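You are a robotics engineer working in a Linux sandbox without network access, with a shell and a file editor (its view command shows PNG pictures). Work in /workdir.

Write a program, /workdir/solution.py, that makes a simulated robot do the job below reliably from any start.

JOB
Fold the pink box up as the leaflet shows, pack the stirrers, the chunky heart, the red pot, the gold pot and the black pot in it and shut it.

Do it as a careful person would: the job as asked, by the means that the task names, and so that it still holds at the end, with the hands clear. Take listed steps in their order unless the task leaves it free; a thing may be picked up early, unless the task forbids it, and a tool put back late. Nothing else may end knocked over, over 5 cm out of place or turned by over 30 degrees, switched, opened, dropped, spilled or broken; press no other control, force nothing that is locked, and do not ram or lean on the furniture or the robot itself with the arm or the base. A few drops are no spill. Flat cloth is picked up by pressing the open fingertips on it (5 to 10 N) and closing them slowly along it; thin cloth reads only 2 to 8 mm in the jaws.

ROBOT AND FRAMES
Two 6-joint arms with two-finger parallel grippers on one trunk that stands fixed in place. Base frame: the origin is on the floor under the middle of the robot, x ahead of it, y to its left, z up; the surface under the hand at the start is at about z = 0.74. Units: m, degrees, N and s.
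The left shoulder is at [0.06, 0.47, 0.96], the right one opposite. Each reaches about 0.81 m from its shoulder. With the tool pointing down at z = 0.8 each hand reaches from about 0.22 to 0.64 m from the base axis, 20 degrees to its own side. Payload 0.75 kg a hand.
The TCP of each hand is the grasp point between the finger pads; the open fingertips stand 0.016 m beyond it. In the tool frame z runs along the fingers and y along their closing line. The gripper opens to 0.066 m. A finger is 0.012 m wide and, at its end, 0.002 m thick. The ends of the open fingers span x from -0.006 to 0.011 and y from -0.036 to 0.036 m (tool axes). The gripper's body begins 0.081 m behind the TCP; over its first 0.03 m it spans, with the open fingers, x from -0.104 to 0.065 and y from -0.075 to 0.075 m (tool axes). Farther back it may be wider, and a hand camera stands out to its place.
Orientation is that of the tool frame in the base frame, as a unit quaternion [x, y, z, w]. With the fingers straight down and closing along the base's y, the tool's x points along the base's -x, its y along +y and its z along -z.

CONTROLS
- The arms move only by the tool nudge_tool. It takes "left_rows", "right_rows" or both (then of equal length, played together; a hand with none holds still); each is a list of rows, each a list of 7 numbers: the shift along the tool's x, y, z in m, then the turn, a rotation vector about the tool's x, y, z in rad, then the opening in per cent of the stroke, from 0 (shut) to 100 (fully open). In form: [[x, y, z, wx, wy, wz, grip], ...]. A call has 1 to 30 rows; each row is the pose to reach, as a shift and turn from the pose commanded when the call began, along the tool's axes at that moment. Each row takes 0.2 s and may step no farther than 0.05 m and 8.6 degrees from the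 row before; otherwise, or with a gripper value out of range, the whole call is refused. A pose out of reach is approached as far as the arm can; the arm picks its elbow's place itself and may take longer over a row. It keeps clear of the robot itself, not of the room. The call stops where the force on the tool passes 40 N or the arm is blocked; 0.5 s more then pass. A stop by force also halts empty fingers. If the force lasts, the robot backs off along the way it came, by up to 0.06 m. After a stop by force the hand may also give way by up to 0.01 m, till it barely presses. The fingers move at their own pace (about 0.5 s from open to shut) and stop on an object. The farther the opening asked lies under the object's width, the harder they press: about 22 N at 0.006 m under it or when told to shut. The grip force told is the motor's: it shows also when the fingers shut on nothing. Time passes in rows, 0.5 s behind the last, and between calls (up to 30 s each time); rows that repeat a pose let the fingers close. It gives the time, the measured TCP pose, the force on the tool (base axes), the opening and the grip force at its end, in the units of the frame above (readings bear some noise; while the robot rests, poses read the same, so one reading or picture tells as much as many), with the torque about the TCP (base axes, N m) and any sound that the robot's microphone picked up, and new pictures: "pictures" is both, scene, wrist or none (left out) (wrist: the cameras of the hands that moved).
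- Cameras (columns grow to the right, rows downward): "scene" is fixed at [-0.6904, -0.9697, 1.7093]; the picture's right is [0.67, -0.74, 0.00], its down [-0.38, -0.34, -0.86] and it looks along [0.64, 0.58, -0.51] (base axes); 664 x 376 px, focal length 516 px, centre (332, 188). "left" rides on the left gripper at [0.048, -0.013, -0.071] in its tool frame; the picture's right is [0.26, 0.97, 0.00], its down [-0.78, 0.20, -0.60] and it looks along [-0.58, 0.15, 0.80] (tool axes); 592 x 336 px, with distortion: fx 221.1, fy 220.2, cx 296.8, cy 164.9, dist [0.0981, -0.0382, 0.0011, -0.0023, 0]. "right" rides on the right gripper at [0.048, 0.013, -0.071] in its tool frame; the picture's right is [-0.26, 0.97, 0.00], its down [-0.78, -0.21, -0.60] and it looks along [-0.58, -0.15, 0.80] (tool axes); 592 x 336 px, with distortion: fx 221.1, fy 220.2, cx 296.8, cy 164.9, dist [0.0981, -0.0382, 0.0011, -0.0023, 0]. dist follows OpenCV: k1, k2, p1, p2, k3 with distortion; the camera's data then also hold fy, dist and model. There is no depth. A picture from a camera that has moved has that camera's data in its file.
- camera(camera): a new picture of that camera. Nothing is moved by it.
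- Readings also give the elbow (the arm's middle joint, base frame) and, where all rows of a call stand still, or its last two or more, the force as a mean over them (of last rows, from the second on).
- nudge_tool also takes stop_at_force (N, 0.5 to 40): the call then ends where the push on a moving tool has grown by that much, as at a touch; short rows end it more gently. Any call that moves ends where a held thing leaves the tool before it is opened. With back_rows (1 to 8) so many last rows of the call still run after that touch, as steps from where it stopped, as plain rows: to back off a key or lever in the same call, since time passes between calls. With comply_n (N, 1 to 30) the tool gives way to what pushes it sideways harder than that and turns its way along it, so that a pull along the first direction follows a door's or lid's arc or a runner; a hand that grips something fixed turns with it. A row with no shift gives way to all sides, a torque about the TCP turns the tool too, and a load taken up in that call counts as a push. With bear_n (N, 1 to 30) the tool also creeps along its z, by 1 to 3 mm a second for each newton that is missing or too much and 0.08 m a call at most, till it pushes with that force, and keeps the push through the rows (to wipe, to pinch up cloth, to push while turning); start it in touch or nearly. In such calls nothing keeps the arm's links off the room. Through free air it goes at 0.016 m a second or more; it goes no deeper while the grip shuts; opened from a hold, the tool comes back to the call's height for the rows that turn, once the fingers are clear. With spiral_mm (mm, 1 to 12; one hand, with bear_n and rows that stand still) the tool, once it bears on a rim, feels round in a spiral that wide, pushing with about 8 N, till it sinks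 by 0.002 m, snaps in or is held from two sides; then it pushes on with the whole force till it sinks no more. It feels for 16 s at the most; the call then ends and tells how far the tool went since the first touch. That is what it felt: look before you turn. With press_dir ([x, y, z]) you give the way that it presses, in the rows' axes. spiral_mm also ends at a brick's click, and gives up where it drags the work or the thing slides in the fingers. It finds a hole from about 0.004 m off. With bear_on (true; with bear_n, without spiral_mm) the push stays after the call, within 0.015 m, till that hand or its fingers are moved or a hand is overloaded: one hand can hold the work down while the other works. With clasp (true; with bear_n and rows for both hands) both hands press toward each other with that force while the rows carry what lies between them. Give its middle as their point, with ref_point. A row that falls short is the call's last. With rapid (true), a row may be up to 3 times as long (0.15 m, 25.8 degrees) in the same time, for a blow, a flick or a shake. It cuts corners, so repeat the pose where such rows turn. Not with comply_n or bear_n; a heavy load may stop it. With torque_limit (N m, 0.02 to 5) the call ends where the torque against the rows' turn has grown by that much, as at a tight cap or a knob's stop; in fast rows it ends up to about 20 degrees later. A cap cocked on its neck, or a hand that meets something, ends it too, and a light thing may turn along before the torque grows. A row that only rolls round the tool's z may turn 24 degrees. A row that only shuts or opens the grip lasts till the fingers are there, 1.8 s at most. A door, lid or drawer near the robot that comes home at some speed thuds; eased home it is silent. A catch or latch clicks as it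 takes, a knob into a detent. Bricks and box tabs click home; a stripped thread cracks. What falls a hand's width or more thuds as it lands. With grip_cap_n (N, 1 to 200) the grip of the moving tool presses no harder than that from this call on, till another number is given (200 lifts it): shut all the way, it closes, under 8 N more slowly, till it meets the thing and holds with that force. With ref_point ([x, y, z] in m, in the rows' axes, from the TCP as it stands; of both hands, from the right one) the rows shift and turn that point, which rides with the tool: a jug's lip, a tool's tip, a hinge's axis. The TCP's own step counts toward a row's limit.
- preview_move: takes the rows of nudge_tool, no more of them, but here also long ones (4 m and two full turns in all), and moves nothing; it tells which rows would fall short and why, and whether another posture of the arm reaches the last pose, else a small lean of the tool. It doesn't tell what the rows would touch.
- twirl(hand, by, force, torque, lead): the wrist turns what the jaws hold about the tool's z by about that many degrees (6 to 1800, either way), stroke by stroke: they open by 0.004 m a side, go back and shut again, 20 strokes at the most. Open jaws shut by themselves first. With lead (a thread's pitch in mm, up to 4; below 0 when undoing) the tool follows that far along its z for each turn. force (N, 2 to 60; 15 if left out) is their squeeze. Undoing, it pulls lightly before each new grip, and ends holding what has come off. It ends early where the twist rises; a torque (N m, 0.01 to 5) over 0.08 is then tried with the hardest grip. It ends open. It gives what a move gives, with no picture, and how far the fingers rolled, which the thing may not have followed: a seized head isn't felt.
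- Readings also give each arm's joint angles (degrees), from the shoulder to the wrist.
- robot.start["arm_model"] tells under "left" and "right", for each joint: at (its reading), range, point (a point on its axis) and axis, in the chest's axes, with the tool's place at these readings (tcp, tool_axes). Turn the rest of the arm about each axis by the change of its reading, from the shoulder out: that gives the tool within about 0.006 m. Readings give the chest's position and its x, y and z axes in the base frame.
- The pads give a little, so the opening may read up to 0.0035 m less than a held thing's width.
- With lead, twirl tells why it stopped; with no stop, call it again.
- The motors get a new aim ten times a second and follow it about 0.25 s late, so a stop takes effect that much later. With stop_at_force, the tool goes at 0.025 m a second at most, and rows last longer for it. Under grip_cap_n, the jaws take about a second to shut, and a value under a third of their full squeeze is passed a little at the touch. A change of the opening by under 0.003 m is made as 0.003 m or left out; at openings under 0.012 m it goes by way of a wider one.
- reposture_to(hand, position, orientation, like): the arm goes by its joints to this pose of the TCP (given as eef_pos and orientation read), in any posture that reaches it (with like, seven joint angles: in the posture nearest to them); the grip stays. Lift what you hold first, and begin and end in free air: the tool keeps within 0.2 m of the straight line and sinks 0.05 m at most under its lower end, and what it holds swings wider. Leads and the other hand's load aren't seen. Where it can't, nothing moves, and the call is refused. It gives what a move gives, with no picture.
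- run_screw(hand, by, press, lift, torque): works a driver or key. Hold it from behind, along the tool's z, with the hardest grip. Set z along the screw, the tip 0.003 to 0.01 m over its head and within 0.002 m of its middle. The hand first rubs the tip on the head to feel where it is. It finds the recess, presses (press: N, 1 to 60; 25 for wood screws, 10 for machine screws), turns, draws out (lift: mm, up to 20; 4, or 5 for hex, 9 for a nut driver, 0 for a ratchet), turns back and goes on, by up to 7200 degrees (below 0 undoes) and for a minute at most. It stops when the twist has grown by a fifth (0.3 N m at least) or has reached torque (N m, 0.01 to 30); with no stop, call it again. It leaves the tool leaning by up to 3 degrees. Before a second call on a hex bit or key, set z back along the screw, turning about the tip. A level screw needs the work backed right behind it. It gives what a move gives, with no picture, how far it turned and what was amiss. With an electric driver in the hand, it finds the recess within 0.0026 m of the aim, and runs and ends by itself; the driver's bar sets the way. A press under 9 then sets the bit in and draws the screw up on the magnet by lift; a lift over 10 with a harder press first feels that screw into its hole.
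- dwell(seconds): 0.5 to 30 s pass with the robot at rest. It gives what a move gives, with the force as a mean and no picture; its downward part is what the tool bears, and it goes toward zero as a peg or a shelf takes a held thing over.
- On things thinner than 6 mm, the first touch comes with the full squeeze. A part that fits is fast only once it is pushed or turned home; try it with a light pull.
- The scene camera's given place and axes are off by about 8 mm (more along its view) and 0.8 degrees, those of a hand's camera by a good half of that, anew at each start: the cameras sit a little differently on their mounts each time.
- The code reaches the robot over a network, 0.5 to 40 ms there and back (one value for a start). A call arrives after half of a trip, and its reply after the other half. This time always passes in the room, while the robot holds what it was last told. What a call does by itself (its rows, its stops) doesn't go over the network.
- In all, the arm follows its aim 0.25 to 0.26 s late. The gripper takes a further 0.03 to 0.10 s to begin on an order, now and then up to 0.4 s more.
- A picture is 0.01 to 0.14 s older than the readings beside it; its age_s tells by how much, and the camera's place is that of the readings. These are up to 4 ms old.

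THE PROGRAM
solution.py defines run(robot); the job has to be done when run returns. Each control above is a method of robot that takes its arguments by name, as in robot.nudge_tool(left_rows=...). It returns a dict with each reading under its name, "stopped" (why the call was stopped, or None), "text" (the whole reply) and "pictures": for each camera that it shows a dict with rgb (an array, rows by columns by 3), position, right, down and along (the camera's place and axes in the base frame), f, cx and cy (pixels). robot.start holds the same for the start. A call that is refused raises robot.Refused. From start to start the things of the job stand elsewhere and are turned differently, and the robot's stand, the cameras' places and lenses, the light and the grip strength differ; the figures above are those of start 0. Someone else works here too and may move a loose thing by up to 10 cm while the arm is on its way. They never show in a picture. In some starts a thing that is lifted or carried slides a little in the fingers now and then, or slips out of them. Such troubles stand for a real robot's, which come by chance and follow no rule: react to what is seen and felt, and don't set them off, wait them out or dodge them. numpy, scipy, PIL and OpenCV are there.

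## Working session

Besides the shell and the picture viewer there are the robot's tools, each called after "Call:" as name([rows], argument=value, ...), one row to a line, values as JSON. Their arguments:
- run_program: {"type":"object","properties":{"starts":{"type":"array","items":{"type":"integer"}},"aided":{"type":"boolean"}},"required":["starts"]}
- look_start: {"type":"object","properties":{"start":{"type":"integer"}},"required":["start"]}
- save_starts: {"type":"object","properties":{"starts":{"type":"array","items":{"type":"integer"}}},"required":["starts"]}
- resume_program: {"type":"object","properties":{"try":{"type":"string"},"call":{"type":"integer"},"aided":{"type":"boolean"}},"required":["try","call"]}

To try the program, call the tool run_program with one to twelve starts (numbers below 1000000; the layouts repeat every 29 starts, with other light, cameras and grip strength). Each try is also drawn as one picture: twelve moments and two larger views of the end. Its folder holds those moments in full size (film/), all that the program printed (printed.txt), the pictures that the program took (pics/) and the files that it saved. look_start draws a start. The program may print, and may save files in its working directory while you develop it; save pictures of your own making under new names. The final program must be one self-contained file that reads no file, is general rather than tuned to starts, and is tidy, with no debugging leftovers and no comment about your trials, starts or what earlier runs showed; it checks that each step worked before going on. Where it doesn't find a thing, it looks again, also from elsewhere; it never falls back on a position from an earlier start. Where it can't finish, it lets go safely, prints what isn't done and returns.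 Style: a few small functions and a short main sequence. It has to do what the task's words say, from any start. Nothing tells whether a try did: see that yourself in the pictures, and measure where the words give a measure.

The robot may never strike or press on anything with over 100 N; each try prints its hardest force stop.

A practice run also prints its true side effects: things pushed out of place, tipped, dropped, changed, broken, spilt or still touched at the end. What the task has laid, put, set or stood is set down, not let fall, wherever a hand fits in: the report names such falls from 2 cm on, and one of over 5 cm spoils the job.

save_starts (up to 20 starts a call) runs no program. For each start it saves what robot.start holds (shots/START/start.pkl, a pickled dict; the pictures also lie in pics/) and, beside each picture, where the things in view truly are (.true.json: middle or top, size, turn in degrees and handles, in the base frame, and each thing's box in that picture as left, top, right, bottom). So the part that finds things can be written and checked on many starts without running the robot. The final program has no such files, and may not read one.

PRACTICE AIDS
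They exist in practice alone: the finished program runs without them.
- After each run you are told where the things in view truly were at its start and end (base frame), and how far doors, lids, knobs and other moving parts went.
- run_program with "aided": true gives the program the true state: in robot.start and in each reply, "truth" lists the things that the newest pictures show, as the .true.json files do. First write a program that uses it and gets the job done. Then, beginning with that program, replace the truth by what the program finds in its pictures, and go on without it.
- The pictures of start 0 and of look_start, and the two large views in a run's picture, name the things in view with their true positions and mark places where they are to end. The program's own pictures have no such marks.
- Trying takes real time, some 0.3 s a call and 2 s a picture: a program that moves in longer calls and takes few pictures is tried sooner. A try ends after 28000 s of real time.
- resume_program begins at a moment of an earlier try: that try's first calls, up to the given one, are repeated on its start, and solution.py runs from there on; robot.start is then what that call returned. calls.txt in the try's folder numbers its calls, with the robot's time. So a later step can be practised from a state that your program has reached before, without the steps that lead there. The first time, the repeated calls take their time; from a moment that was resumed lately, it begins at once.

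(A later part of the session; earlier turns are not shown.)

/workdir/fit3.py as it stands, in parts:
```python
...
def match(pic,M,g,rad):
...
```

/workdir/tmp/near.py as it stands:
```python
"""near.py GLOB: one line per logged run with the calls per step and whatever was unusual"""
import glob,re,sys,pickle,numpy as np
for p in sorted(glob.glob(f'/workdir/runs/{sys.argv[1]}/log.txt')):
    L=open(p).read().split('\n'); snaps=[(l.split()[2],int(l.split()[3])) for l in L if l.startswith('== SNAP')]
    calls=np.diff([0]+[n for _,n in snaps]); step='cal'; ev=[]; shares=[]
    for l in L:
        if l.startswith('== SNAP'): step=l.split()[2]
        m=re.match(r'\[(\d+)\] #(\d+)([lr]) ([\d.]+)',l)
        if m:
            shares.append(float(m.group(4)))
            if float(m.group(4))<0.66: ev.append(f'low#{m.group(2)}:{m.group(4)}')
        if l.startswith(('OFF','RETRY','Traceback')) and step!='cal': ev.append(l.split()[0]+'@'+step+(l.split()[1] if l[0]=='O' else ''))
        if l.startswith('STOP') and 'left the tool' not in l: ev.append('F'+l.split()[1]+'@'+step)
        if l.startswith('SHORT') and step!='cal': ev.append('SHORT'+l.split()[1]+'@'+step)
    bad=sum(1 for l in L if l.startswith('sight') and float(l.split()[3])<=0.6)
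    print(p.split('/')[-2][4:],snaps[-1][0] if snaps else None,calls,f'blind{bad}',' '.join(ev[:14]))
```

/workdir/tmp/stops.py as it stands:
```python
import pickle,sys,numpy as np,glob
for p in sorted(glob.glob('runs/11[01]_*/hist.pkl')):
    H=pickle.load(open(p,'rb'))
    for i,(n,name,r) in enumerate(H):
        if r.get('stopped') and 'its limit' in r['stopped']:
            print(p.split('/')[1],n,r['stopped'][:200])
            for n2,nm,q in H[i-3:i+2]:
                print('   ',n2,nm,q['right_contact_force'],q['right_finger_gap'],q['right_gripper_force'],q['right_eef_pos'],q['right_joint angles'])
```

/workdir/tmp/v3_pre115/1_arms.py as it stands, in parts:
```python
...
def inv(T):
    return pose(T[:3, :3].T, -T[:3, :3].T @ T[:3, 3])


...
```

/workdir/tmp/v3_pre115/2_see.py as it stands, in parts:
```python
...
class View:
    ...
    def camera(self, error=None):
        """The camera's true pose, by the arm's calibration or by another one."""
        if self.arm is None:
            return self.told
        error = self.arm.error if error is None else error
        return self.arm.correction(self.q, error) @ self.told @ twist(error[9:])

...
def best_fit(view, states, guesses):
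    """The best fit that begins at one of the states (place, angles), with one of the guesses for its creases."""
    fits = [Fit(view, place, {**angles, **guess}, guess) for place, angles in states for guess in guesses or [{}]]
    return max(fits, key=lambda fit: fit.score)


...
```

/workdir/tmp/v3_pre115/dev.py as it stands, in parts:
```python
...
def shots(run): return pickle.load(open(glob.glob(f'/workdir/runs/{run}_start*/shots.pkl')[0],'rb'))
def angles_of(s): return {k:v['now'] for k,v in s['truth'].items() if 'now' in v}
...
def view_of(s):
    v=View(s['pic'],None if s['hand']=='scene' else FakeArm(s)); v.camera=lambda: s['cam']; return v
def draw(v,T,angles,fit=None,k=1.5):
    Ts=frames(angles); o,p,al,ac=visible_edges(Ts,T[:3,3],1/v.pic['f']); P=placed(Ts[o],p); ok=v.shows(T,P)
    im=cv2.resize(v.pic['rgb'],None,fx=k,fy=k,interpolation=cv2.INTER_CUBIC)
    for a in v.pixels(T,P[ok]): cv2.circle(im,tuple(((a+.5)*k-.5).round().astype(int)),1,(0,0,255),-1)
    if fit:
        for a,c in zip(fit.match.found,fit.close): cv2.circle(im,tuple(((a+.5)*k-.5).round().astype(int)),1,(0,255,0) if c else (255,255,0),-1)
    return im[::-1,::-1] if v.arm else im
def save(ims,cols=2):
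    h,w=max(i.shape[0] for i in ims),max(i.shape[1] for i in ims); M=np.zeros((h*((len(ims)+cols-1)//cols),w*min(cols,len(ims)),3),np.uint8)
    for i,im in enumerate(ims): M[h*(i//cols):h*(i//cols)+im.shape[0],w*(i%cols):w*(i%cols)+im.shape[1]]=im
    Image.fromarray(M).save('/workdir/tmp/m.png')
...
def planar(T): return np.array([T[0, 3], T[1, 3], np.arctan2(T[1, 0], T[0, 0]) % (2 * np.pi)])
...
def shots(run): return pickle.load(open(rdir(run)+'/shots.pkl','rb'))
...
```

Call:
run_program(starts=[67,68,69,70,71,72,73,74,75,76], aided=true)

```text
start 67: the program ran to its end; ended at 1387 s after 729 calls; force stops 0; side effects: none; picture: runs/117_start67/film.png
truly, at the start (base frame, m): pink box middle [0.447, -0.141, 0.741], turned 158.0 degrees; stirrers middle [0.477, 0.207, 0.748], turned 13.0 degrees; pink box inside top [0.446, -0.142, 0.743], turned 158.0 degrees; chunky heart middle [0.331, 0.122, 0.749], turned -47.0 degrees; red pot middle [0.543, 0.114, 0.755], turned 64.0 degrees; gold pot middle [0.345, 0.326, 0.755], turned 81.0 degrees; black pot middle [0.653, 0.201, 0.755], turned -97.0 degrees; pink box right side middle [0.333, -0.094, 0.741], turned to 0.0 degrees (shut 90.0, open 0.0); pink box right front ear middle [0.376, 0.01, 0.741], turned to -0.0 degrees (shut 90.0, open 0.0); pink box right back ear middle [0.291, -0.198, 0.741], turned to 0.0 degrees (shut 90.0, open 0.0); pink box front wall middle [0.489, -0.037, 0.741], turned to -0.0 degrees (shut 90.0, open 0.0); pink box wall top middle [0.5, -0.01, 0.741], turned to -0.0 degrees (shut 90.0, open 0.0); pink box back wall middle [0.404, -0.245, 0.741], turned to -0.0 degrees (shut 90.0, open 0.0); pink box inner wall middle [0.511, 0.016, 0.741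], turned to -0.0 degrees (shut 90.0, open 0.0); pink box right lid wing middle [0.259, -0.304, 0.741], turned to 0.0 degrees (shut 90.0, open 0.0); pink box left side middle [0.56, -0.187, 0.741], turned to 0.0 degrees (shut 90.0, open 0.0)
truly, at the end (base frame, m): pink box back wall middle [0.373, -0.152, 0.767], turned to 87.7 degrees (shut 90.0, open 0.0); pink box lid middle [0.373, -0.072, 0.789], turned to 94.7 degrees (shut 90.0, open 0.0); pink box wall top middle [0.372, 0.019, 0.793], turned to 89.5 degrees (shut 90.0, open 0.0); pink box right lid wing middle [0.28, -0.07, 0.769], turned to 88.0 degrees (shut 90.0, open 0.0); pink box right side middle [0.276, -0.065, 0.767], turned to 89.7 degrees (shut 90.0, open 0.0); pink box front wall middle [0.372, 0.022, 0.767], turned to 89.4 degrees (shut 90.0, open 0.0); pink box inner wall middle [0.372, 0.015, 0.767], turned to 89.7 degrees (shut 90.0, open 0.0); pink box left side middle [0.469, -0.064, 0.767], turned to 89.7 degrees (shut 90.0, open 0.0)
truly, parts that move: pink box right side turns from 90 (shut) to 0 (open) degrees: 0 at the start, 0 to 131.2 on the way, 89.7 at the end; pink box right front ear turns from 90 (shut) to 0 (open) degrees: -0 at the start, -0.5 to 147.1 on the way, 89.6 at the end; pink box right back ear turns from 90 (shut) to 0 (open) degrees: 0 at the start, -0.2 to 147.8 on the way, 89.5 at the end; pink box front wall turns from 90 (shut) to 0 (open) degrees: -0 at the start, -1.8 to 90.7 on the way, 89.4 at the end; pink box wall top turns from 90 (shut) to 0 (open) degrees: -0 at the start, -0.3 to 93.4 on the way, 89.5 at the end; pink box back wall turns from 90 (shut) to 0 (open) degrees: -0 at the start, -1.7 to 90.5 on the way, 87.7 at the end; pink box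 inner wall turns from 90 (shut) to 0 (open) degrees: -0 at the start, -1.2 to 110.1 on the way, 89.7 at the end; pink box right lid wing turns from 90 (shut) to 0 (open) degrees: 0 at the start, 0 to 152.3 on the way, 88 at the end
ended

start 68: the program ran to its end; ended at 1530 s after 789 calls; force stops 1, the hardest at 40 N; side effects: none; picture: runs/117_start68/film.png
truly, at the start (base frame, m): pink box middle [0.427, -0.152, 0.741], turned 175.0 degrees; stirrers middle [0.451, 0.107, 0.748], turned -165.0 degrees; pink box inside top [0.427, -0.153, 0.743], turned 175.0 degrees; chunky heart middle [0.325, 0.323, 0.749], turned 41.0 degrees; red pot middle [0.317, 0.232, 0.755], turned 138.0 degrees; gold pot middle [0.639, 0.244, 0.755], turned 167.0 degrees; black pot middle [0.493, 0.285, 0.755], turned 2.0 degrees; pink box right front ear middle [0.315, -0.029, 0.741], turned to -0.0 degrees (shut 90.0, open 0.0); pink box right side middle [0.305, -0.141, 0.741], turned to 0.0 degrees (shut 90.0, open 0.0); pink box front wall middle [0.437, -0.04, 0.741], turned to -0.0 degrees (shut 90.0, open 0.0); pink box wall top middle [0.439, -0.011, 0.741], turned to -0.0 degrees (shut 90.0, open 0.0); pink box inner wall middle [0.442, 0.017, 0.741], turned to -0.0 degrees (shut 90.0, open 0.0); pink box right back ear middle [0.296, -0.252, 0.741], turned to 0.0 degrees (shut 90.0, open 0.0); pink box back wall middle [0.417, -0.263, 0.741], turned to -0.0 degrees (shut 90.0, open 0.0); pink box left front ear middle [0.558, -0.05, 0.741], turned to -0.0 degrees (shut 90.0, open 0.0); pink box left side middle [0.549, -0.162, 0.741], turned to 0.0 degrees (shut 90.0, open 0.0)
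truly, at the end (base frame, m): pink box back wall middle [0.376, -0.158, 0.767], turned to 87.7 degrees (shut 90.0, open 0.0); pink box lid middle [0.377, -0.078, 0.789], turned to 94.6 degrees (shut 90.0, open 0.0); pink box wall top middle [0.378, 0.013, 0.793], turned to 90.3 degrees (shut 90.0, open 0.0); pink box right lid wing middle [0.284, -0.074, 0.769], turned to 89.7 degrees (shut 90.0, open 0.0); pink box right side middle [0.28, -0.069, 0.767], turned to 89.7 degrees (shut 90.0, open 0.0); pink box front wall middle [0.378, 0.016, 0.767], turned to 89.4 degrees (shut 90.0, open 0.0); pink box inner wall middle [0.378, 0.009, 0.767], turned to 88.9 degrees (shut 90.0, open 0.0); pink box left side middle [0.473, -0.072, 0.767], turned to 89.7 degrees (shut 90.0, open 0.0)
truly, parts that move: pink box right front ear turns from 90 (shut) to 0 (open) degrees: -0 at the start, -0.6 to 148 on the way, 89.6 at the end; pink box right side turns from 90 (shut) to 0 (open) degrees: 0 at the start, 0 to 127.9 on the way, 89.7 at the end; pink box front wall turns from 90 (shut) to 0 (open) degrees: -0 at the start, -1.9 to 92.6 on the way, 89.4 at the end; pink box wall top turns from 90 (shut) to 0 (open) degrees: -0 at the start, -0.4 to 93.8 on the way, 90.3 at the end; pink box inner wall turns from 90 (shut) to 0 (open) degrees: -0 at the start, -1 to 109.7 on the way, 88.9 at the end; pink box right back ear turns from 90 (shut) to 0 (open) degrees: 0 at the start, 0 to 148.9 on the way, 89.5 at the end; pink box back wall turns from 90 (shut) to 0 (open) degrees: -0 at the start, -0.7 to 90.5 on the way, 87.7 at the end; pink box left front ear turns from 90 (shut) to 0 (open) degrees: -0 at the start, -16.9 to 146.6 on the way, 89.6 at the end
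ended

start 69: the program ran to its end; ended at 1491 s after 770 calls; force stops 0; side effects: none; picture: runs/117_start69/film.png
truly, at the start (base frame, m): pink box middle [0.345, -0.037, 0.741], turned 166.0 degrees; stirrers middle [0.307, 0.361, 0.748], turned 99.0 degrees; pink box inside top [0.344, -0.039, 0.743], turned 166.0 degrees; chunky heart middle [0.427, 0.291, 0.749], turned -54.0 degrees; red pot middle [0.362, 0.205, 0.755], turned 173.0 degrees; gold pot middle [0.585, 0.246, 0.755], turned 53.0 degrees; black pot middle [0.507, 0.189, 0.755], turned -34.0 degrees; pink box right side middle [0.226, -0.008, 0.741], turned to 0.0 degrees (shut 90.0, open 0.0); pink box right front ear middle [0.254, 0.101, 0.741], turned to -0.0 degrees (shut 90.0, open 0.0); pink box front wall middle [0.372, 0.072, 0.741], turned to -0.0 degrees (shut 90.0, open 0.0); pink box wall top middle [0.379, 0.1, 0.741], turned to -0.0 degrees (shut 90.0, open 0.0); pink box right back ear middle [0.199, -0.116, 0.741], turned to 0.0 degrees (shut 90.0, open 0.0); pink box back wall middle [0.318, -0.146, 0.741], turned to -0.0 degrees (shut 90.0, open 0.0); pink box inner wall middle [0.386, 0.127, 0.741], turned to -0.0 degrees (shut 90.0, open 0.0); pink box left side middle [0.463, -0.067, 0.741], turned to 0.0 degrees (shut 90.0, open 0.0); pink box left front ear middle [0.49, 0.042, 0.741], turned to -0.0 degrees (shut 90.0, open 0.0)
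truly, at the end (base frame, m): pink box back wall middle [0.373, -0.157, 0.767], turned to 87.7 degrees (shut 90.0, open 0.0); pink box lid middle [0.374, -0.076, 0.789], turned to 94.6 degrees (shut 90.0, open 0.0); pink box wall top middle [0.375, 0.015, 0.793], turned to 89.7 degrees (shut 90.0, open 0.0); pink box right lid wing middle [0.284, -0.073, 0.769], turned to 95.4 degrees (shut 90.0, open 0.0); pink box right side middle [0.277, -0.068, 0.767], turned to 89.6 degrees (shut 90.0, open 0.0); pink box front wall middle [0.375, 0.018, 0.767], turned to 89.5 degrees (shut 90.0, open 0.0); pink box inner wall middle [0.375, 0.011, 0.767], turned to 90.5 degrees (shut 90.0, open 0.0); pink box left side middle [0.471, -0.07, 0.767], turned to 89.6 degrees (shut 90.0, open 0.0)
truly, parts that move: pink box right side turns from 90 (shut) to 0 (open) degrees: 0 at the start, 0 to 125 on the way, 89.6 at the end; pink box right front ear turns from 90 (shut) to 0 (open) degrees: -0 at the start, -0.4 to 147.5 on the way, 89.6 at the end; pink box front wall turns from 90 (shut) to 0 (open) degrees: -0 at the start, -2.2 to 90.9 on the way, 89.5 at the end; pink box wall top turns from 90 (shut) to 0 (open) degrees: -0 at the start, -0.4 to 92.2 on the way, 89.7 at the end; pink box right back ear turns from 90 (shut) to 0 (open) degrees: 0 at the start, 0 to 147 on the way, 89.5 at the end; pink box back wall turns from 90 (shut) to 0 (open) degrees: -0 at the start, -0.3 to 90.5 on the way, 87.7 at the end; pink box inner wall turns from 90 (shut) to 0 (open) degrees: -0 at the start, -0.8 to 109.7 on the way, 90.5 at the end; pink box left side turns from 90 (shut) to 0 (open) degrees: 0 at the start, 0 to 141.5 on the way, 89.6 at the end
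ended

start 70: the program ran to its end; ended at 1546 s after 796 calls; force stops 0; side effects: none; picture: runs/117_start70/film.png
truly, at the start (base frame, m): pink box middle [0.416, -0.146, 0.741], turned -162.0 degrees; stirrers middle [0.558, 0.147, 0.748], turned -102.0 degrees; pink box inside top [0.416, -0.148, 0.743], turned -162.0 degrees; chunky heart middle [0.297, 0.311, 0.749], turned 22.0 degrees; red pot middle [0.332, 0.107, 0.755], turned -100.0 degrees; gold pot middle [0.457, 0.299, 0.755], turned -162.0 degrees; black pot middle [0.416, 0.12, 0.755], turned -158.0 degrees; pink box right front ear middle [0.265, -0.077, 0.741], turned to -0.0 degrees (shut 90.0, open 0.0); pink box wall top middle [0.372, -0.012, 0.741], turned to -0.0 degrees (shut 90.0, open 0.0); pink box front wall middle [0.381, -0.039, 0.741], turned to -0.0 degrees (shut 90.0, open 0.0); pink box inner wall middle [0.363, 0.015, 0.741], turned to -0.0 degrees (shut 90.0, open 0.0); pink box right side middle [0.3, -0.184, 0.741], turned to 0.0 degrees (shut 90.0, open 0.0); pink box left front ear middle [0.497, -0.001, 0.741], turned to -0.0 degrees (shut 90.0, open 0.0); pink box right back ear middle [0.334, -0.29, 0.741], turned to 0.0 degrees (shut 90.0, open 0.0); pink box left side middle [0.532, -0.108, 0.741], turned to 0.0 degrees (shut 90.0, open 0.0); pink box back wall middle [0.45, -0.253, 0.741], turned to -0.0 degrees (shut 90.0, open 0.0)
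truly, at the end (base frame, m): pink box back wall middle [0.375, -0.156, 0.767], turned to 87.7 degrees (shut 90.0, open 0.0); pink box lid middle [0.377, -0.075, 0.789], turned to 94.6 degrees (shut 90.0, open 0.0); pink box wall top middle [0.378, 0.016, 0.793], turned to 89.1 degrees (shut 90.0, open 0.0); pink box right lid wing middle [0.286, -0.071, 0.769], turned to 92.5 degrees (shut 90.0, open 0.0); pink box right side middle [0.28, -0.066, 0.767], turned to 89.7 degrees (shut 90.0, open 0.0); pink box front wall middle [0.378, 0.019, 0.767], turned to 89.4 degrees (shut 90.0, open 0.0); pink box inner wall middle [0.378, 0.012, 0.768], turned to 90.1 degrees (shut 90.0, open 0.0); pink box left side middle [0.474, -0.07, 0.767], turned to 89.7 degrees (shut 90.0, open 0.0)
truly, parts that move: pink box right front ear turns from 90 (shut) to 0 (open) degrees: -0 at the start, -0.3 to 148.1 on the way, 89.6 at the end; pink box wall top turns from 90 (shut) to 0 (open) degrees: -0 at the start, -0.4 to 92.8 on the way, 89.1 at the end; pink box front wall turns from 90 (shut) to 0 (open) degrees: -0 at the start, -1.5 to 90.9 on the way, 89.4 at the end; pink box inner wall turns from 90 (shut) to 0 (open) degrees: -0 at the start, -1 to 110 on the way, 90.1 at the end; pink box right side turns from 90 (shut) to 0 (open) degrees: 0 at the start, 0 to 127.6 on the way, 89.7 at the end; pink box left front ear turns from 90 (shut) to 0 (open) degrees: -0 at the start, -13.7 to 146.6 on the way, 89.6 at the end; pink box right back ear turns from 90 (shut) to 0 (open) degrees: 0 at the start, 0 to 145.6 on the way, 89.5 at the end; pink box left side turns from 90 (shut) to 0 (open) degrees: 0 at the start, 0 to 141 on the way, 89.7 at the end
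ended

start 71: the program ran to its end; ended at 1459 s after 762 calls; force stops 0; side effects: none; picture: runs/117_start71/film.png
truly, at the start (base frame, m): pink box middle [0.393, -0.103, 0.741], turned -168.0 degrees; stirrers middle [0.418, 0.23, 0.748], turned 139.0 degrees; pink box inside top [0.393, -0.105, 0.743], turned -168.0 degrees; chunky heart middle [0.305, 0.297, 0.749], turned -104.0 degrees; red pot middle [0.356, 0.388, 0.755], turned -101.0 degrees; gold pot middle [0.301, 0.194, 0.755], turned 132.0 degrees; black pot middle [0.322, 0.128, 0.755], turned -91.0 degrees; pink box right front ear middle [0.25, -0.019, 0.741], turned to -0.0 degrees (shut 90.0, open 0.0); pink box front wall middle [0.369, 0.007, 0.741], turned to -0.0 degrees (shut 90.0, open 0.0); pink box wall top middle [0.363, 0.035, 0.741], turned to -0.0 degrees (shut 90.0, open 0.0); pink box right side middle [0.274, -0.129, 0.741], turned to 0.0 degrees (shut 90.0, open 0.0); pink box inner wall middle [0.357, 0.062, 0.741], turned to -0.0 degrees (shut 90.0, open 0.0); pink box left front ear middle [0.488, 0.033, 0.741], turned to -0.0 degrees (shut 90.0, open 0.0); pink box right back ear middle [0.298, -0.238, 0.741], turned to 0.0 degrees (shut 90.0, open 0.0); pink box back wall middle [0.417, -0.213, 0.741], turned to -0.0 degrees (shut 90.0, open 0.0); pink box left side middle [0.512, -0.077, 0.741], turned to 0.0 degrees (shut 90.0, open 0.0)
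truly, at the end (base frame, m): pink box middle [0.373, -0.062, 0.741], turned -180.0 degrees; pink box back wall middle [0.374, -0.149, 0.767], turned to 87.7 degrees (shut 90.0, open 0.0); pink box lid middle [0.374, -0.069, 0.789], turned to 94.6 degrees (shut 90.0, open 0.0); pink box wall top middle [0.373, 0.022, 0.792], turned to 91.0 degrees (shut 90.0, open 0.0); pink box right lid wing middle [0.283, -0.067, 0.769], turned to 93.1 degrees (shut 90.0, open 0.0); pink box right side middle [0.277, -0.062, 0.767], turned to 89.7 degrees (shut 90.0, open 0.0); pink box front wall middle [0.373, 0.025, 0.767], turned to 89.5 degrees (shut 90.0, open 0.0); pink box inner wall middle [0.373, 0.019, 0.767], turned to 89.5 degrees (shut 90.0, open 0.0); pink box left side middle [0.47, -0.061, 0.767], turned to 89.7 degrees (shut 90.0, open 0.0)
truly, parts that move: pink box right front ear turns from 90 (shut) to 0 (open) degrees: -0 at the start, -0.2 to 148 on the way, 89.6 at the end; pink box front wall turns from 90 (shut) to 0 (open) degrees: -0 at the start, -1 to 90.8 on the way, 89.5 at the end; pink box wall top turns from 90 (shut) to 0 (open) degrees: -0 at the start, -0.5 to 93.9 on the way, 91 at the end; pink box right side turns from 90 (shut) to 0 (open) degrees: 0 at the start, 0 to 129.2 on the way, 89.7 at the end; pink box inner wall turns from 90 (shut) to 0 (open) degrees: -0 at the start, -0.8 to 109.8 on the way, 89.5 at the end; pink box left front ear turns from 90 (shut) to 0 (open) degrees: -0 at the start, -12.1 to 147.3 on the way, 89.6 at the end; pink box right back ear turns from 90 (shut) to 0 (open) degrees: 0 at the start, 0 to 147.7 on the way, 89.5 at the end; pink box back wall turns from 90 (shut) to 0 (open) degrees: -0 at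 the start, -0.2 to 90.5 on the way, 87.7 at the end
ended

start 72: the program ran to its end; ended at 1547 s after 786 calls; force stops 0; side effects: none; picture: runs/117_start72/film.png
truly, at the start (base frame, m): pink box middle [0.429, -0.071, 0.741], turned -176.0 degrees; stirrers middle [0.536, 0.284, 0.748], turned -153.0 degrees; pink box inside top [0.43, -0.073, 0.743], turned -176.0 degrees; chunky heart middle [0.334, 0.336, 0.749], turned 42.0 degrees; red pot middle [0.452, 0.183, 0.755], turned 75.0 degrees; gold pot middle [0.299, 0.249, 0.755], turned 72.0 degrees; black pot middle [0.522, 0.186, 0.755], turned -121.0 degrees; pink box right side middle [0.308, -0.081, 0.741], turned to 0.0 degrees (shut 90.0, open 0.0); pink box right front ear middle [0.299, 0.031, 0.741], turned to -0.0 degrees (shut 90.0, open 0.0); pink box front wall middle [0.421, 0.041, 0.741], turned to -0.0 degrees (shut 90.0, open 0.0); pink box wall top middle [0.418, 0.069, 0.741], turned to -0.0 degrees (shut 90.0, open 0.0); pink box right back ear middle [0.316, -0.192, 0.741], turned to 0.0 degrees (shut 90.0, open 0.0); pink box back wall middle [0.438, -0.183, 0.741], turned to -0.0 degrees (shut 90.0, open 0.0); pink box inner wall middle [0.416, 0.098, 0.741], turned to -0.0 degrees (shut 90.0, open 0.0); pink box left side middle [0.551, -0.062, 0.741], turned to 0.0 degrees (shut 90.0, open 0.0); pink box left front ear middle [0.542, 0.05, 0.741], turned to -0.0 degrees (shut 90.0, open 0.0)
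truly, at the end (base frame, m): pink box middle [0.369, -0.061, 0.741], turned -179.0 degrees; pink box back wall middle [0.37, -0.149, 0.767], turned to 87.7 degrees (shut 90.0, open 0.0); pink box lid middle [0.369, -0.069, 0.789], turned to 94.6 degrees (shut 90.0, open 0.0); pink box wall top middle [0.368, 0.022, 0.793], turned to 90.5 degrees (shut 90.0, open 0.0); pink box right lid wing middle [0.278, -0.067, 0.769], turned to 92.1 degrees (shut 90.0, open 0.0); pink box right side middle [0.272, -0.063, 0.767], turned to 89.7 degrees (shut 90.0, open 0.0); pink box front wall middle [0.368, 0.025, 0.767], turned to 89.4 degrees (shut 90.0, open 0.0); pink box inner wall middle [0.368, 0.018, 0.767], turned to 88.7 degrees (shut 90.0, open 0.0); pink box lid flap middle [0.368, 0.014, 0.765], turned to 85.1 degrees (shut 90.0, open 0.0); pink box left side middle [0.465, -0.06, 0.767], turned to 89.7 degrees (shut 90.0, open 0.0)
truly, parts that move: pink box right side turns from 90 (shut) to 0 (open) degrees: 0 at the start, 0 to 129.8 on the way, 89.7 at the end; pink box right front ear turns from 90 (shut) to 0 (open) degrees: -0 at the start, -1.1 to 148.2 on the way, 89.6 at the end; pink box front wall turns from 90 (shut) to 0 (open) degrees: -0 at the start, -1.5 to 90.8 on the way, 89.4 at the end; pink box wall top turns from 90 (shut) to 0 (open) degrees: -0 at the start, -0.3 to 94.8 on the way, 90.5 at the end; pink box right back ear turns from 90 (shut) to 0 (open) degrees: 0 at the start, -1.2 to 147.7 on the way, 89.5 at the end; pink box back wall turns from 90 (shut) to 0 (open) degrees: -0 at the start, -1.5 to 90.5 on the way, 87.7 at the end; pink box inner wall turns from 90 (shut) to 0 (open) degrees: -0 at the start, -0.5 to 109.4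 on the way, 88.7 at the end; pink box left side turns from 90 (shut) to 0 (open) degrees: 0 at the start, 0 to 142.4 on the way, 89.7 at the end
ended

start 73: the program ran to its end; ended at 1412 s after 723 calls; force stops 0; side effects: none; picture: runs/117_start73/film.png
truly, at the start (base frame, m): pink box middle [0.293, -0.137, 0.741], turned 152.0 degrees; stirrers middle [0.445, 0.111, 0.748], turned 39.0 degrees; pink box inside top [0.292, -0.138, 0.743], turned 152.0 degrees; red pot middle [0.284, 0.165, 0.755], turned 173.0 degrees; gold pot middle [0.333, 0.244, 0.755], turned 142.0 degrees; black pot middle [0.445, 0.3, 0.755], turned -108.0 degrees; pink box front wall middle [0.345, -0.037, 0.741], turned to -0.0 degrees (shut 90.0, open 0.0); pink box right front ear middle [0.238, 0.02, 0.741], turned to -0.0 degrees (shut 90.0, open 0.0); pink box wall top middle [0.359, -0.012, 0.741], turned to -0.0 degrees (shut 90.0, open 0.0); pink box inner wall middle [0.372, 0.013, 0.741], turned to -0.0 degrees (shut 90.0, open 0.0); pink box right side middle [0.185, -0.079, 0.741], turned to 0.0 degrees (shut 90.0, open 0.0); pink box left front ear middle [0.453, -0.094, 0.741], turned to -0.0 degrees (shut 90.0, open 0.0); pink box left side middle [0.401, -0.194, 0.741], turned to 0.0 degrees (shut 90.0, open 0.0); pink box back wall middle [0.24, -0.236, 0.741], turned to -0.0 degrees (shut 90.0, open 0.0); box leaflet middle [0.615, -0.063, 0.873], turned -90.0 degrees; pink box left back ear middle [0.348, -0.292, 0.741], turned to 0.0 degrees (shut 90.0, open 0.0)
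truly, at the end (base frame, m): pink box back wall middle [0.375, -0.158, 0.767], turned to 87.7 degrees (shut 90.0, open 0.0); pink box lid middle [0.374, -0.077, 0.789], turned to 94.6 degrees (shut 90.0, open 0.0); pink box right lid wing middle [0.284, -0.075, 0.769], turned to 93.8 degrees (shut 90.0, open 0.0); pink box wall top middle [0.374, 0.014, 0.793], turned to 89.8 degrees (shut 90.0, open 0.0); pink box right side middle [0.278, -0.07, 0.767], turned to 89.7 degrees (shut 90.0, open 0.0); pink box front wall middle [0.374, 0.017, 0.767], turned to 89.5 degrees (shut 90.0, open 0.0); pink box inner wall middle [0.374, 0.01, 0.767], turned to 90.5 degrees (shut 90.0, open 0.0); pink box left side middle [0.471, -0.07, 0.767], turned to 89.7 degrees (shut 90.0, open 0.0); box leaflet middle [0.617, -0.062, 0.873], turned -90.0 degrees
truly, parts that move: pink box front wall turns from 90 (shut) to 0 (open) degrees: -0 at the start, -0.8 to 91.1 on the way, 89.5 at the end; pink box right front ear turns from 90 (shut) to 0 (open) degrees: -0 at the start, -0.2 to 147.5 on the way, 89.6 at the end; pink box wall top turns from 90 (shut) to 0 (open) degrees: -0 at the start, -0.4 to 92.4 on the way, 89.8 at the end; pink box inner wall turns from 90 (shut) to 0 (open) degrees: -0 at the start, -1 to 110.1 on the way, 90.5 at the end; pink box right side turns from 90 (shut) to 0 (open) degrees: 0 at the start, 0 to 130.1 on the way, 89.7 at the end; pink box left front ear turns from 90 (shut) to 0 (open) degrees: -0 at the start, -12.4 to 147.1 on the way, 89.6 at the end; pink box left side turns from 90 (shut) to 0 (open) degrees: 0 at the start, 0 to 140.2 on the way, 89.7 at the end; pink box back wall turns from 90 (shut) to 0 (open) degrees: -0 at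 the start, -0.4 to 90.5 on the way, 87.7 at the end
ended

start 74: the program ran to its end; ended at 1470 s after 765 calls; force stops 0; side effects: none; picture: runs/117_start74/film.png
truly, at the start (base frame, m): pink box middle [0.366, -0.133, 0.741], turned 168.0 degrees; stirrers middle [0.503, 0.084, 0.748], turned -69.0 degrees; pink box inside top [0.366, -0.134, 0.743], turned 168.0 degrees; chunky heart middle [0.359, 0.142, 0.749], turned 98.0 degrees; red pot middle [0.337, 0.29, 0.755], turned -30.0 degrees; gold pot middle [0.413, 0.312, 0.755], turned -179.0 degrees; black pot middle [0.47, 0.315, 0.755], turned 169.0 degrees; pink box front wall middle [0.39, -0.023, 0.741], turned to -0.0 degrees (shut 90.0, open 0.0); pink box wall top middle [0.396, 0.005, 0.741], turned to -0.0 degrees (shut 90.0, open 0.0); pink box right side middle [0.247, -0.107, 0.741], turned to 0.0 degrees (shut 90.0, open 0.0); pink box right front ear middle [0.27, 0.003, 0.741], turned to -0.0 degrees (shut 90.0, open 0.0); pink box inner wall middle [0.402, 0.033, 0.741], turned to -0.0 degrees (shut 90.0, open 0.0); pink box left side middle [0.485, -0.158, 0.741], turned to 0.0 degrees (shut 90.0, open 0.0); pink box left front ear middle [0.509, -0.048, 0.741], turned to -0.0 degrees (shut 90.0, open 0.0); pink box back wall middle [0.342, -0.242, 0.741], turned to -0.0 degrees (shut 90.0, open 0.0); pink box right back ear middle [0.223, -0.216, 0.741], turned to 0.0 degrees (shut 90.0, open 0.0)
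truly, at the end (base frame, m): pink box middle [0.375, -0.071, 0.741], turned -180.0 degrees; pink box back wall middle [0.375, -0.159, 0.767], turned to 87.7 degrees (shut 90.0, open 0.0); pink box lid middle [0.375, -0.078, 0.789], turned to 94.6 degrees (shut 90.0, open 0.0); pink box right lid wing middle [0.284, -0.076, 0.769], turned to 93.4 degrees (shut 90.0, open 0.0); pink box wall top middle [0.375, 0.012, 0.793], turned to 89.4 degrees (shut 90.0, open 0.0); pink box right side middle [0.278, -0.072, 0.767], turned to 89.7 degrees (shut 90.0, open 0.0); pink box front wall middle [0.375, 0.015, 0.767], turned to 89.4 degrees (shut 90.0, open 0.0); pink box inner wall middle [0.375, 0.008, 0.767], turned to 89.8 degrees (shut 90.0, open 0.0); pink box lid flap middle [0.375, 0.004, 0.765], turned to 85.1 degrees (shut 90.0, open 0.0); pink box left side middle [0.472, -0.071, 0.767], turned to 89.7 degrees (shut 90.0, open 0.0)
truly, parts that move: pink box front wall turns from 90 (shut) to 0 (open) degrees: -0 at the start, -2 to 90.7 on the way, 89.4 at the end; pink box wall top turns from 90 (shut) to 0 (open) degrees: -0 at the start, -0.5 to 93 on the way, 89.4 at the end; pink box right side turns from 90 (shut) to 0 (open) degrees: 0 at the start, 0 to 125.4 on the way, 89.7 at the end; pink box right front ear turns from 90 (shut) to 0 (open) degrees: -0 at the start, -0.5 to 147.9 on the way, 89.6 at the end; pink box inner wall turns from 90 (shut) to 0 (open) degrees: -0 at the start, -0.8 to 109.6 on the way, 89.8 at the end; pink box left side turns from 90 (shut) to 0 (open) degrees: 0 at the start, 0 to 143.4 on the way, 89.7 at the end; pink box left front ear turns from 90 (shut) to 0 (open) degrees: -0 at the start, -20.1 to 145.8 on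 the way, 89.6 at the end; pink box back wall turns from 90 (shut) to 0 (open) degrees: -0 at the start, -0.5 to 90.5 on the way, 87.7 at the end
ended

start 75: the program ran to its end; ended at 1528 s after 810 calls; force stops 0; side effects: none; picture: runs/117_start75/film.png
truly, at the start (base frame, m): pink box middle [0.367, -0.12, 0.741], turned 163.0 degrees; stirrers middle [0.55, 0.141, 0.748], turned -103.0 degrees; pink box inside top [0.367, -0.122, 0.743], turned 163.0 degrees; chunky heart middle [0.576, 0.313, 0.749], turned 178.0 degrees; red pot middle [0.38, 0.13, 0.755], turned -117.0 degrees; gold pot middle [0.315, 0.187, 0.755], turned 120.0 degrees; black pot middle [0.475, 0.199, 0.755], turned -55.0 degrees; pink box inner wall middle [0.417, 0.042, 0.741], turned to -0.0 degrees (shut 90.0, open 0.0); pink box right front ear middle [0.284, 0.023, 0.741], turned to -0.0 degrees (shut 90.0, open 0.0); pink box wall top middle [0.409, 0.015, 0.741], turned to -0.0 degrees (shut 90.0, open 0.0); pink box right side middle [0.25, -0.084, 0.741], turned to 0.0 degrees (shut 90.0, open 0.0); pink box front wall middle [0.4, -0.013, 0.741], turned to -0.0 degrees (shut 90.0, open 0.0); pink box right back ear middle [0.218, -0.191, 0.741], turned to 0.0 degrees (shut 90.0, open 0.0); pink box back wall middle [0.334, -0.227, 0.741], turned to -0.0 degrees (shut 90.0, open 0.0); pink box right lid wing middle [0.195, -0.3, 0.741], turned to 0.0 degrees (shut 90.0, open 0.0); pink box left front ear middle [0.517, -0.048, 0.741], turned to -0.0 degrees (shut 90.0, open 0.0)
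truly, at the end (base frame, m): pink box back wall middle [0.364, -0.157, 0.767], turned to 87.7 degrees (shut 90.0, open 0.0); pink box lid middle [0.364, -0.076, 0.789], turned to 94.6 degrees (shut 90.0, open 0.0); pink box right lid wing middle [0.273, -0.074, 0.769], turned to 92.5 degrees (shut 90.0, open 0.0); pink box wall top middle [0.363, 0.014, 0.793], turned to 90.2 degrees (shut 90.0, open 0.0); pink box right side middle [0.267, -0.069, 0.767], turned to 89.7 degrees (shut 90.0, open 0.0); pink box front wall middle [0.363, 0.018, 0.767], turned to 89.4 degrees (shut 90.0, open 0.0); pink box inner wall middle [0.363, 0.011, 0.767], turned to 89.0 degrees (shut 90.0, open 0.0); pink box left side middle [0.46, -0.069, 0.767], turned to 89.7 degrees (shut 90.0, open 0.0)
truly, parts that move: pink box inner wall turns from 90 (shut) to 0 (open) degrees: -0 at the start, -0.8 to 109.4 on the way, 89 at the end; pink box right front ear turns from 90 (shut) to 0 (open) degrees: -0 at the start, -0.5 to 147.9 on the way, 89.6 at the end; pink box wall top turns from 90 (shut) to 0 (open) degrees: -0 at the start, -0.5 to 93.6 on the way, 90.2 at the end; pink box right side turns from 90 (shut) to 0 (open) degrees: 0 at the start, 0 to 132.9 on the way, 89.7 at the end; pink box front wall turns from 90 (shut) to 0 (open) degrees: -0 at the start, -1.7 to 91.2 on the way, 89.4 at the end; pink box right back ear turns from 90 (shut) to 0 (open) degrees: 0 at the start, 0 to 148.1 on the way, 89.5 at the end; pink box back wall turns from 90 (shut) to 0 (open) degrees: -0 at the start, -1.6 to 90.5 on the way, 87.7 at the end; pink box right lid wing turns from 90 (shut) to 0 (open) degrees: 0 at the start, 0 to 157 on the way, 92.5 at the end
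ended

start 76: the program ran to its end; ended at 1427 s after 724 calls; force stops 0; side effects: none; picture: runs/117_start76/film.png
truly, at the start (base frame, m): pink box middle [0.412, -0.142, 0.741], turned -169.0 degrees; stirrers middle [0.283, 0.28, 0.748], turned -72.0 degrees; pink box inside top [0.412, -0.144, 0.743], turned -169.0 degrees; chunky heart middle [0.376, 0.243, 0.749], turned -104.0 degrees; red pot middle [0.318, 0.14, 0.755], turned -164.0 degrees; gold pot middle [0.58, 0.227, 0.755], turned 98.0 degrees; black pot middle [0.396, 0.155, 0.755], turned -22.0 degrees; pink box front wall middle [0.391, -0.032, 0.741], turned to -0.0 degrees (shut 90.0, open 0.0); pink box right side middle [0.292, -0.165, 0.741], turned to 0.0 degrees (shut 90.0, open 0.0); pink box right front ear middle [0.271, -0.054, 0.741], turned to -0.0 degrees (shut 90.0, open 0.0); pink box wall top middle [0.386, -0.003, 0.741], turned to -0.0 degrees (shut 90.0, open 0.0); pink box inner wall middle [0.381, 0.024, 0.741], turned to -0.0 degrees (shut 90.0, open 0.0); pink box right back ear middle [0.312, -0.274, 0.741], turned to 0.0 degrees (shut 90.0, open 0.0); pink box back wall middle [0.432, -0.253, 0.741], turned to -0.0 degrees (shut 90.0, open 0.0); pink box left side middle [0.532, -0.12, 0.741], turned to 0.0 degrees (shut 90.0, open 0.0); pink box left front ear middle [0.511, -0.009, 0.741], turned to -0.0 degrees (shut 90.0, open 0.0)
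truly, at the end (base frame, m): pink box back wall middle [0.376, -0.145, 0.767], turned to 87.7 degrees (shut 90.0, open 0.0); pink box lid middle [0.374, -0.065, 0.789], turned to 94.7 degrees (shut 90.0, open 0.0); pink box wall top middle [0.373, 0.026, 0.792], turned to 91.0 degrees (shut 90.0, open 0.0); pink box right lid wing middle [0.282, -0.064, 0.769], turned to 88.9 degrees (shut 90.0, open 0.0); pink box front wall middle [0.373, 0.029, 0.767], turned to 89.5 degrees (shut 90.0, open 0.0); pink box right side middle [0.277, -0.059, 0.767], turned to 89.7 degrees (shut 90.0, open 0.0); pink box inner wall middle [0.373, 0.022, 0.767], turned to 88.7 degrees (shut 90.0, open 0.0); pink box left side middle [0.471, -0.056, 0.767], turned to 89.7 degrees (shut 90.0, open 0.0)
truly, parts that move: pink box front wall turns from 90 (shut) to 0 (open) degrees: -0 at the start, -1.7 to 90.7 on the way, 89.5 at the end; pink box right side turns from 90 (shut) to 0 (open) degrees: 0 at the start, 0 to 131.3 on the way, 89.7 at the end; pink box right front ear turns from 90 (shut) to 0 (open) degrees: -0 at the start, -0.3 to 147.8 on the way, 89.6 at the end; pink box wall top turns from 90 (shut) to 0 (open) degrees: -0 at the start, -0.5 to 93.9 on the way, 91 at the end; pink box inner wall turns from 90 (shut) to 0 (open) degrees: -0 at the start, -1.1 to 109.7 on the way, 88.7 at the end; pink box right back ear turns from 90 (shut) to 0 (open) degrees: 0 at the start, -0.2 to 148.2 on the way, 89.5 at the end; pink box back wall turns from 90 (shut) to 0 (open) degrees: -0 at the start, -1.2 to 90.5 on the way, 87.7 at the end; pink box left side turns from 90 (shut) to 0 (open) degrees: 0 at the start, 0 to 143.6 on the way, 89.7 at the end
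ended
```

```bash
cd /workdir; cp -r v3 tmp/v3_117; python3 tmp/near.py '117_*'; sed -i 's/11\[01\]_/117_/' tmp/stops.py; python3 tmp/stops.py; grep -h -A1 "stir" runs/117*/log.txt | grep rim; grep -c "rim" runs/117*/log.txt | tr '\n' ' '; grep -h "   put" runs/117*/log.txt | wc -l; grep -c stroke runs/117*/log.txt runs/111*/log.txt | sed 's/.*://' | tr '\n' ' '
```

```text
start67 end [ 28 169  80  36  55  43 174 109  35] blind0 
start68 end [ 28 181  80  36  59  43 208 119  35] blind0 F563@crease_lid
start69 end [ 28 172  80  36  63  43 205 108  35] blind0 
start70 end [ 28 182  80  36  55  43 219 118  35] blind0 
start71 end [ 28 171  80  36  56  43 186 127  35] blind0 
start72 end [ 28 171  80  36  61  43 220 112  35] blind0 low#98:0.65
start73 end [ 32 159  80  36  55  43 173 110  35] blind2 low#0:0.61 low#1:0.60 low#2:0.62 low#3:0.64 low#4:0.62 low#38:0.55 low#39:0.63
start74 end [ 28 186  80  36  55  43 191 111  35] blind0 
start75 end [ 28 198  80  53  59  43 206 108  35] blind0 
start76 end [ 28 178  80  36  55  43 161 108  35] blind0 
117_start68 563 stopped in row 1 (right hand): the force on the tool passed its limit at 40 N (the readings are from after the stop); the commanded pose is now the measured one
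    560 nudge_tool [-19.0, -7.7, 26.5] 0.0343 4.7 [0.3255, -0.2997, 0.768] [23.6, 43.0, 0.0, 96.6, 14.4, 83.2, -76.6]
    561 dwell [-16.3, -7.0, 25.6] 0.0343 4.2 [0.3265, -0.2992, 0.7682] [23.6, 43.1, 0.0, 96.3, 14.5, 83.5, -76.6]
    562 nudge_tool [-11.6, -4.6, 22.8] 0.0343 4.0 [0.3265, -0.2992, 0.7683] [23.6, 43.1, 0.0, 96.3, 14.5, 83.5, -76.6]
    563 nudge_tool [3.8, 1.9, 3.2] 0.0427 14.0 [0.3266, -0.2988, 0.7706] [23.5, 42.9, 0.0, 96.2, 14.7, 84.0, -76.4]
    564 reposture_to [-3.9, -1.4, 2.8] 0.043 7.2 [0.3266, -0.2987, 0.7706] [23.5, 42.9, 0.0, 96.2, 14.7, 84.0, -76.4]
   rim [ 0.0276 -0.0541] [0.0787 0.0599]
   rim [ 0.0264 -0.0492] [0.0757 0.065 ]
   rim [ 0.025  -0.0465] [0.0783 0.0672]
   rim [ 0.0287 -0.0519] [0.0817 0.0619]
   rim [ 0.0285 -0.0503] [0.0786 0.0639]
   rim [ 0.0286 -0.0548] [0.0791 0.0594]
   rim [ 0.0251 -0.0558] [0.0769 0.0582]
   rim [ 0.0286 -0.0489] [0.0789 0.0652]
   rim [ 0.0286 -0.0461] [0.0792 0.068 ]
   rim [ 0.0287 -0.0462] [0.0798 0.0678]
runs/117_start67/log.txt:5 runs/117_start68/log.txt:5 runs/117_start69/log.txt:5 runs/117_start70/log.txt:5 runs/117_start71/log.txt:5 runs/117_start72/log.txt:5 runs/117_start73/log.txt:5 runs/117_start74/log.txt:5 runs/117_start75/log.txt:5 runs/117_start76/log.txt:5 50
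12 13 12 13 12 12 11 12 16 11 11 12 14 12 11 11 12 13 11 13 
```

```bash
cd /workdir && head -30 runs/117_start73/log.txt | cut -c1-110; grep "#3[5-9]\|#40" runs/117_start73/log.txt | cut -c1-110; cat > tmp/v73.py <<'E'
exec(open('/workdir/v3/dev.py').read())
S=shots('117s73')
ims=[S[i]['pic']['rgb'][::-1,::-1] for i in (0,1,38,39)]
save(ims,2)
E
python3 tmp/v73.py
```

```text
sight right 97 0.74 0.07
sight right 97 0.1 0.07
sight right 97 0.71 0.11
sight right 97 0.69 0.26
sight right 97 0.77 0.27
sight left 95 0.72 0.28
sight left 97 0.73 0.29
sight left 97 0.71 0.42
sight left 97 0.37 0.42
sight left 97 0.62 0.39
SHORT 27 ["right hand out of reach, approached as far as the arm can: row 7 (row 7: the arm would meet the rob
OFF 28 right [ 0.0209 -0.0084  0.0221]
SHORT 30 ["right hand out of reach, approached as far as the arm can: row 1 (row 1: the arm would meet the rob
OFF 31 right [ 0.0217 -0.0069  0.0225]
sight right 97 0.74 0.39
== SNAP raise_sides 32
[35] #0r 0.61 [ 295 -135  152] [3 1 0] LS:-0/0
[40]    seat floor 2.8 gap 59.5/59.3 1.0  
[47]    stroke 44 3.9 LS=50 
[53] #1r 0.60 [ 292 -135  152] [1 0 0] LS:26/26
[58]    seat floor 2.0 gap 55.5/55.1 0.0  
[65]    stroke 44 4.1 LS=73 
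[71] #2r 0.62 [ 284 -130  153] [1 0 0] LS:41/42
[76]    seat floor 1.7 gap 57.6/58.0 0.0  
[81]    over 120 0.1 LS=118 
[87] #3r 0.64 [ 282 -126  153] [1 0 0] LS:68/69
[89] #4r 0.62 [ 283 -125  153] [2 1 0] 
[97] #5r 0.82 [ 394 -201  180] [2 1 0] 
[99] #6r 0.87 [ 394 -201  180] [1 1 0] RS:1/0
[104]    seat floor 2.0 gap 58.0/59.3 0.0  
[390] #35r 0.77 [389 -73 180] [3 0 0] 
[405] #36r 0.82 [387 -73 180] [1 0 1] BW:37/38 LF:29/29
[407] #37r 0.82 [388 -71 179] [2 2 0] T:0 BW:37/38
[415] #38r 0.55 [389 -75 180] [ 2 14  0] T:1 BW:34/38
[417] #39r 0.63 [389 -73 182] [ 2 16  2] LLW:5/-0
[432] #40r 0.86 [386 -74 180] [ 2 17  0] LLW:7/7
```

View /workdir/tmp/m.png

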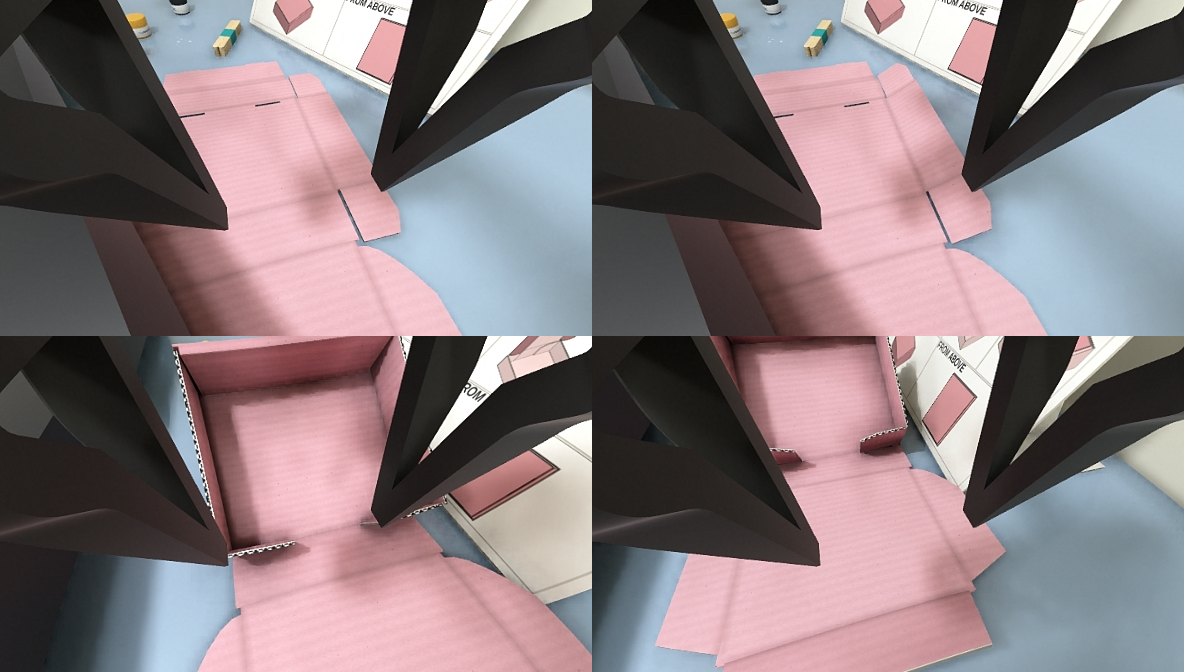

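```bash
cd /workdir && cat > tmp/v73.py <<'E'
exec(open('/workdir/v3/dev.py').read())
S=shots('117s73')
ims=[]
for i in (38,39):
    s=S[i]; v=view_of(s)
    f=best_fit(v,[(s['place'],s['angles'])],s['guesses'])
    print(i,f.share,planar(s['place']),planar(f.place),{k:round(a) for k,a in f.angles.items()},{k:round(a) for k,a in angles_of(s).items()})
    T=inv(f.frame)@v.camera(); f.close=np.ones(len(f.match.found),bool)
    ims.append(draw(v,T,f.angles,f))
save(ims,2)
E
python3 tmp/v73.py; grep -h -A0 "T:1" runs/117*/log.txt runs/111*/log.txt | awk '{print $3}' | sort -n | tr '\n' ' '
```

```text
38 0.5390625 [ 0.3856 -0.0751  3.1413] [ 0.3885 -0.0754  3.1429] {'left side': 89, 'tipped': 1, 'right side': 92, 'left back ear': 84, 'left front ear': 87, 'right front ear': 87, 'right back ear': 85, 'wall top': 92, 'front wall': 90, 'inner wall': 87, 'back wall': 34, 'lid flap': 29} {'front wall': 89, 'right front ear': 90, 'wall top': 92, 'inner wall': 87, 'right side': 89, 'left front ear': 90, 'left side': 89, 'back wall': 38, 'left back ear': 86, 'lid': -1, 'left lid wing': -1, 'lid flap': 29, 'right back ear': 87, 'right lid wing': 0}
39 0.622093023255814 [ 0.3886 -0.0752  3.1436] [ 0.3894 -0.0731  3.1777] {'left side': 90, 'tipped': 1, 'right side': 91, 'left back ear': 86, 'left front ear': 87, 'right front ear': 87, 'right back ear': 86, 'wall top': 92, 'front wall': 90, 'inner wall': 87, 'back wall': 34, 'lid flap': 29, 'left lid wing': 5} {'front wall': 89, 'right front ear': 90, 'wall top': 92, 'inner wall': 87, 'right side': 89, 'left front ear': 90, 'left side': 89, 'back wall': 38, 'left back ear': 86, 'lid': -1, 'left lid wing': 0, 'lid flap': 29, 'right back ear': 87, 'right lid wing': 0}
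                                                                                        0.55 0.70 0.73 0.73 0.73 0.73 0.75 0.75 0.76 0.76 0.76 0.76 0.76 0.76 0.77 0.77 0.77 0.77 0.77 0.77 0.77 0.77 0.77 0.77 0.78 0.78 0.78 0.78 0.78 0.78 0.79 0.79 0.79 0.79 0.79 0.79 0.79 0.79 0.80 0.80 0.80 0.80 0.80 0.80 0.80 0.80 0.80 0.80 0.80 0.80 0.80 0.80 0.81 0.81 0.81 0.81 0.81 0.81 0.81 0.81 0.81 0.81 0.81 0.81 0.81 0.81 0.81 0.81 0.81 0.81 0.82 0.82 0.82 0.82 0.82 0.82 0.82 0.82 0.82 0.82 0.82 0.82 0.82 0.82 0.82 0.83 0.83 0.83 0.83 0.83 0.83 0.83 0.83 0.84 0.84 0.84 0.84 0.84 0.85 0.85 0.85 0.85 0.85 0.85 0.86 0.86 0.86 0.87 0.87 
```

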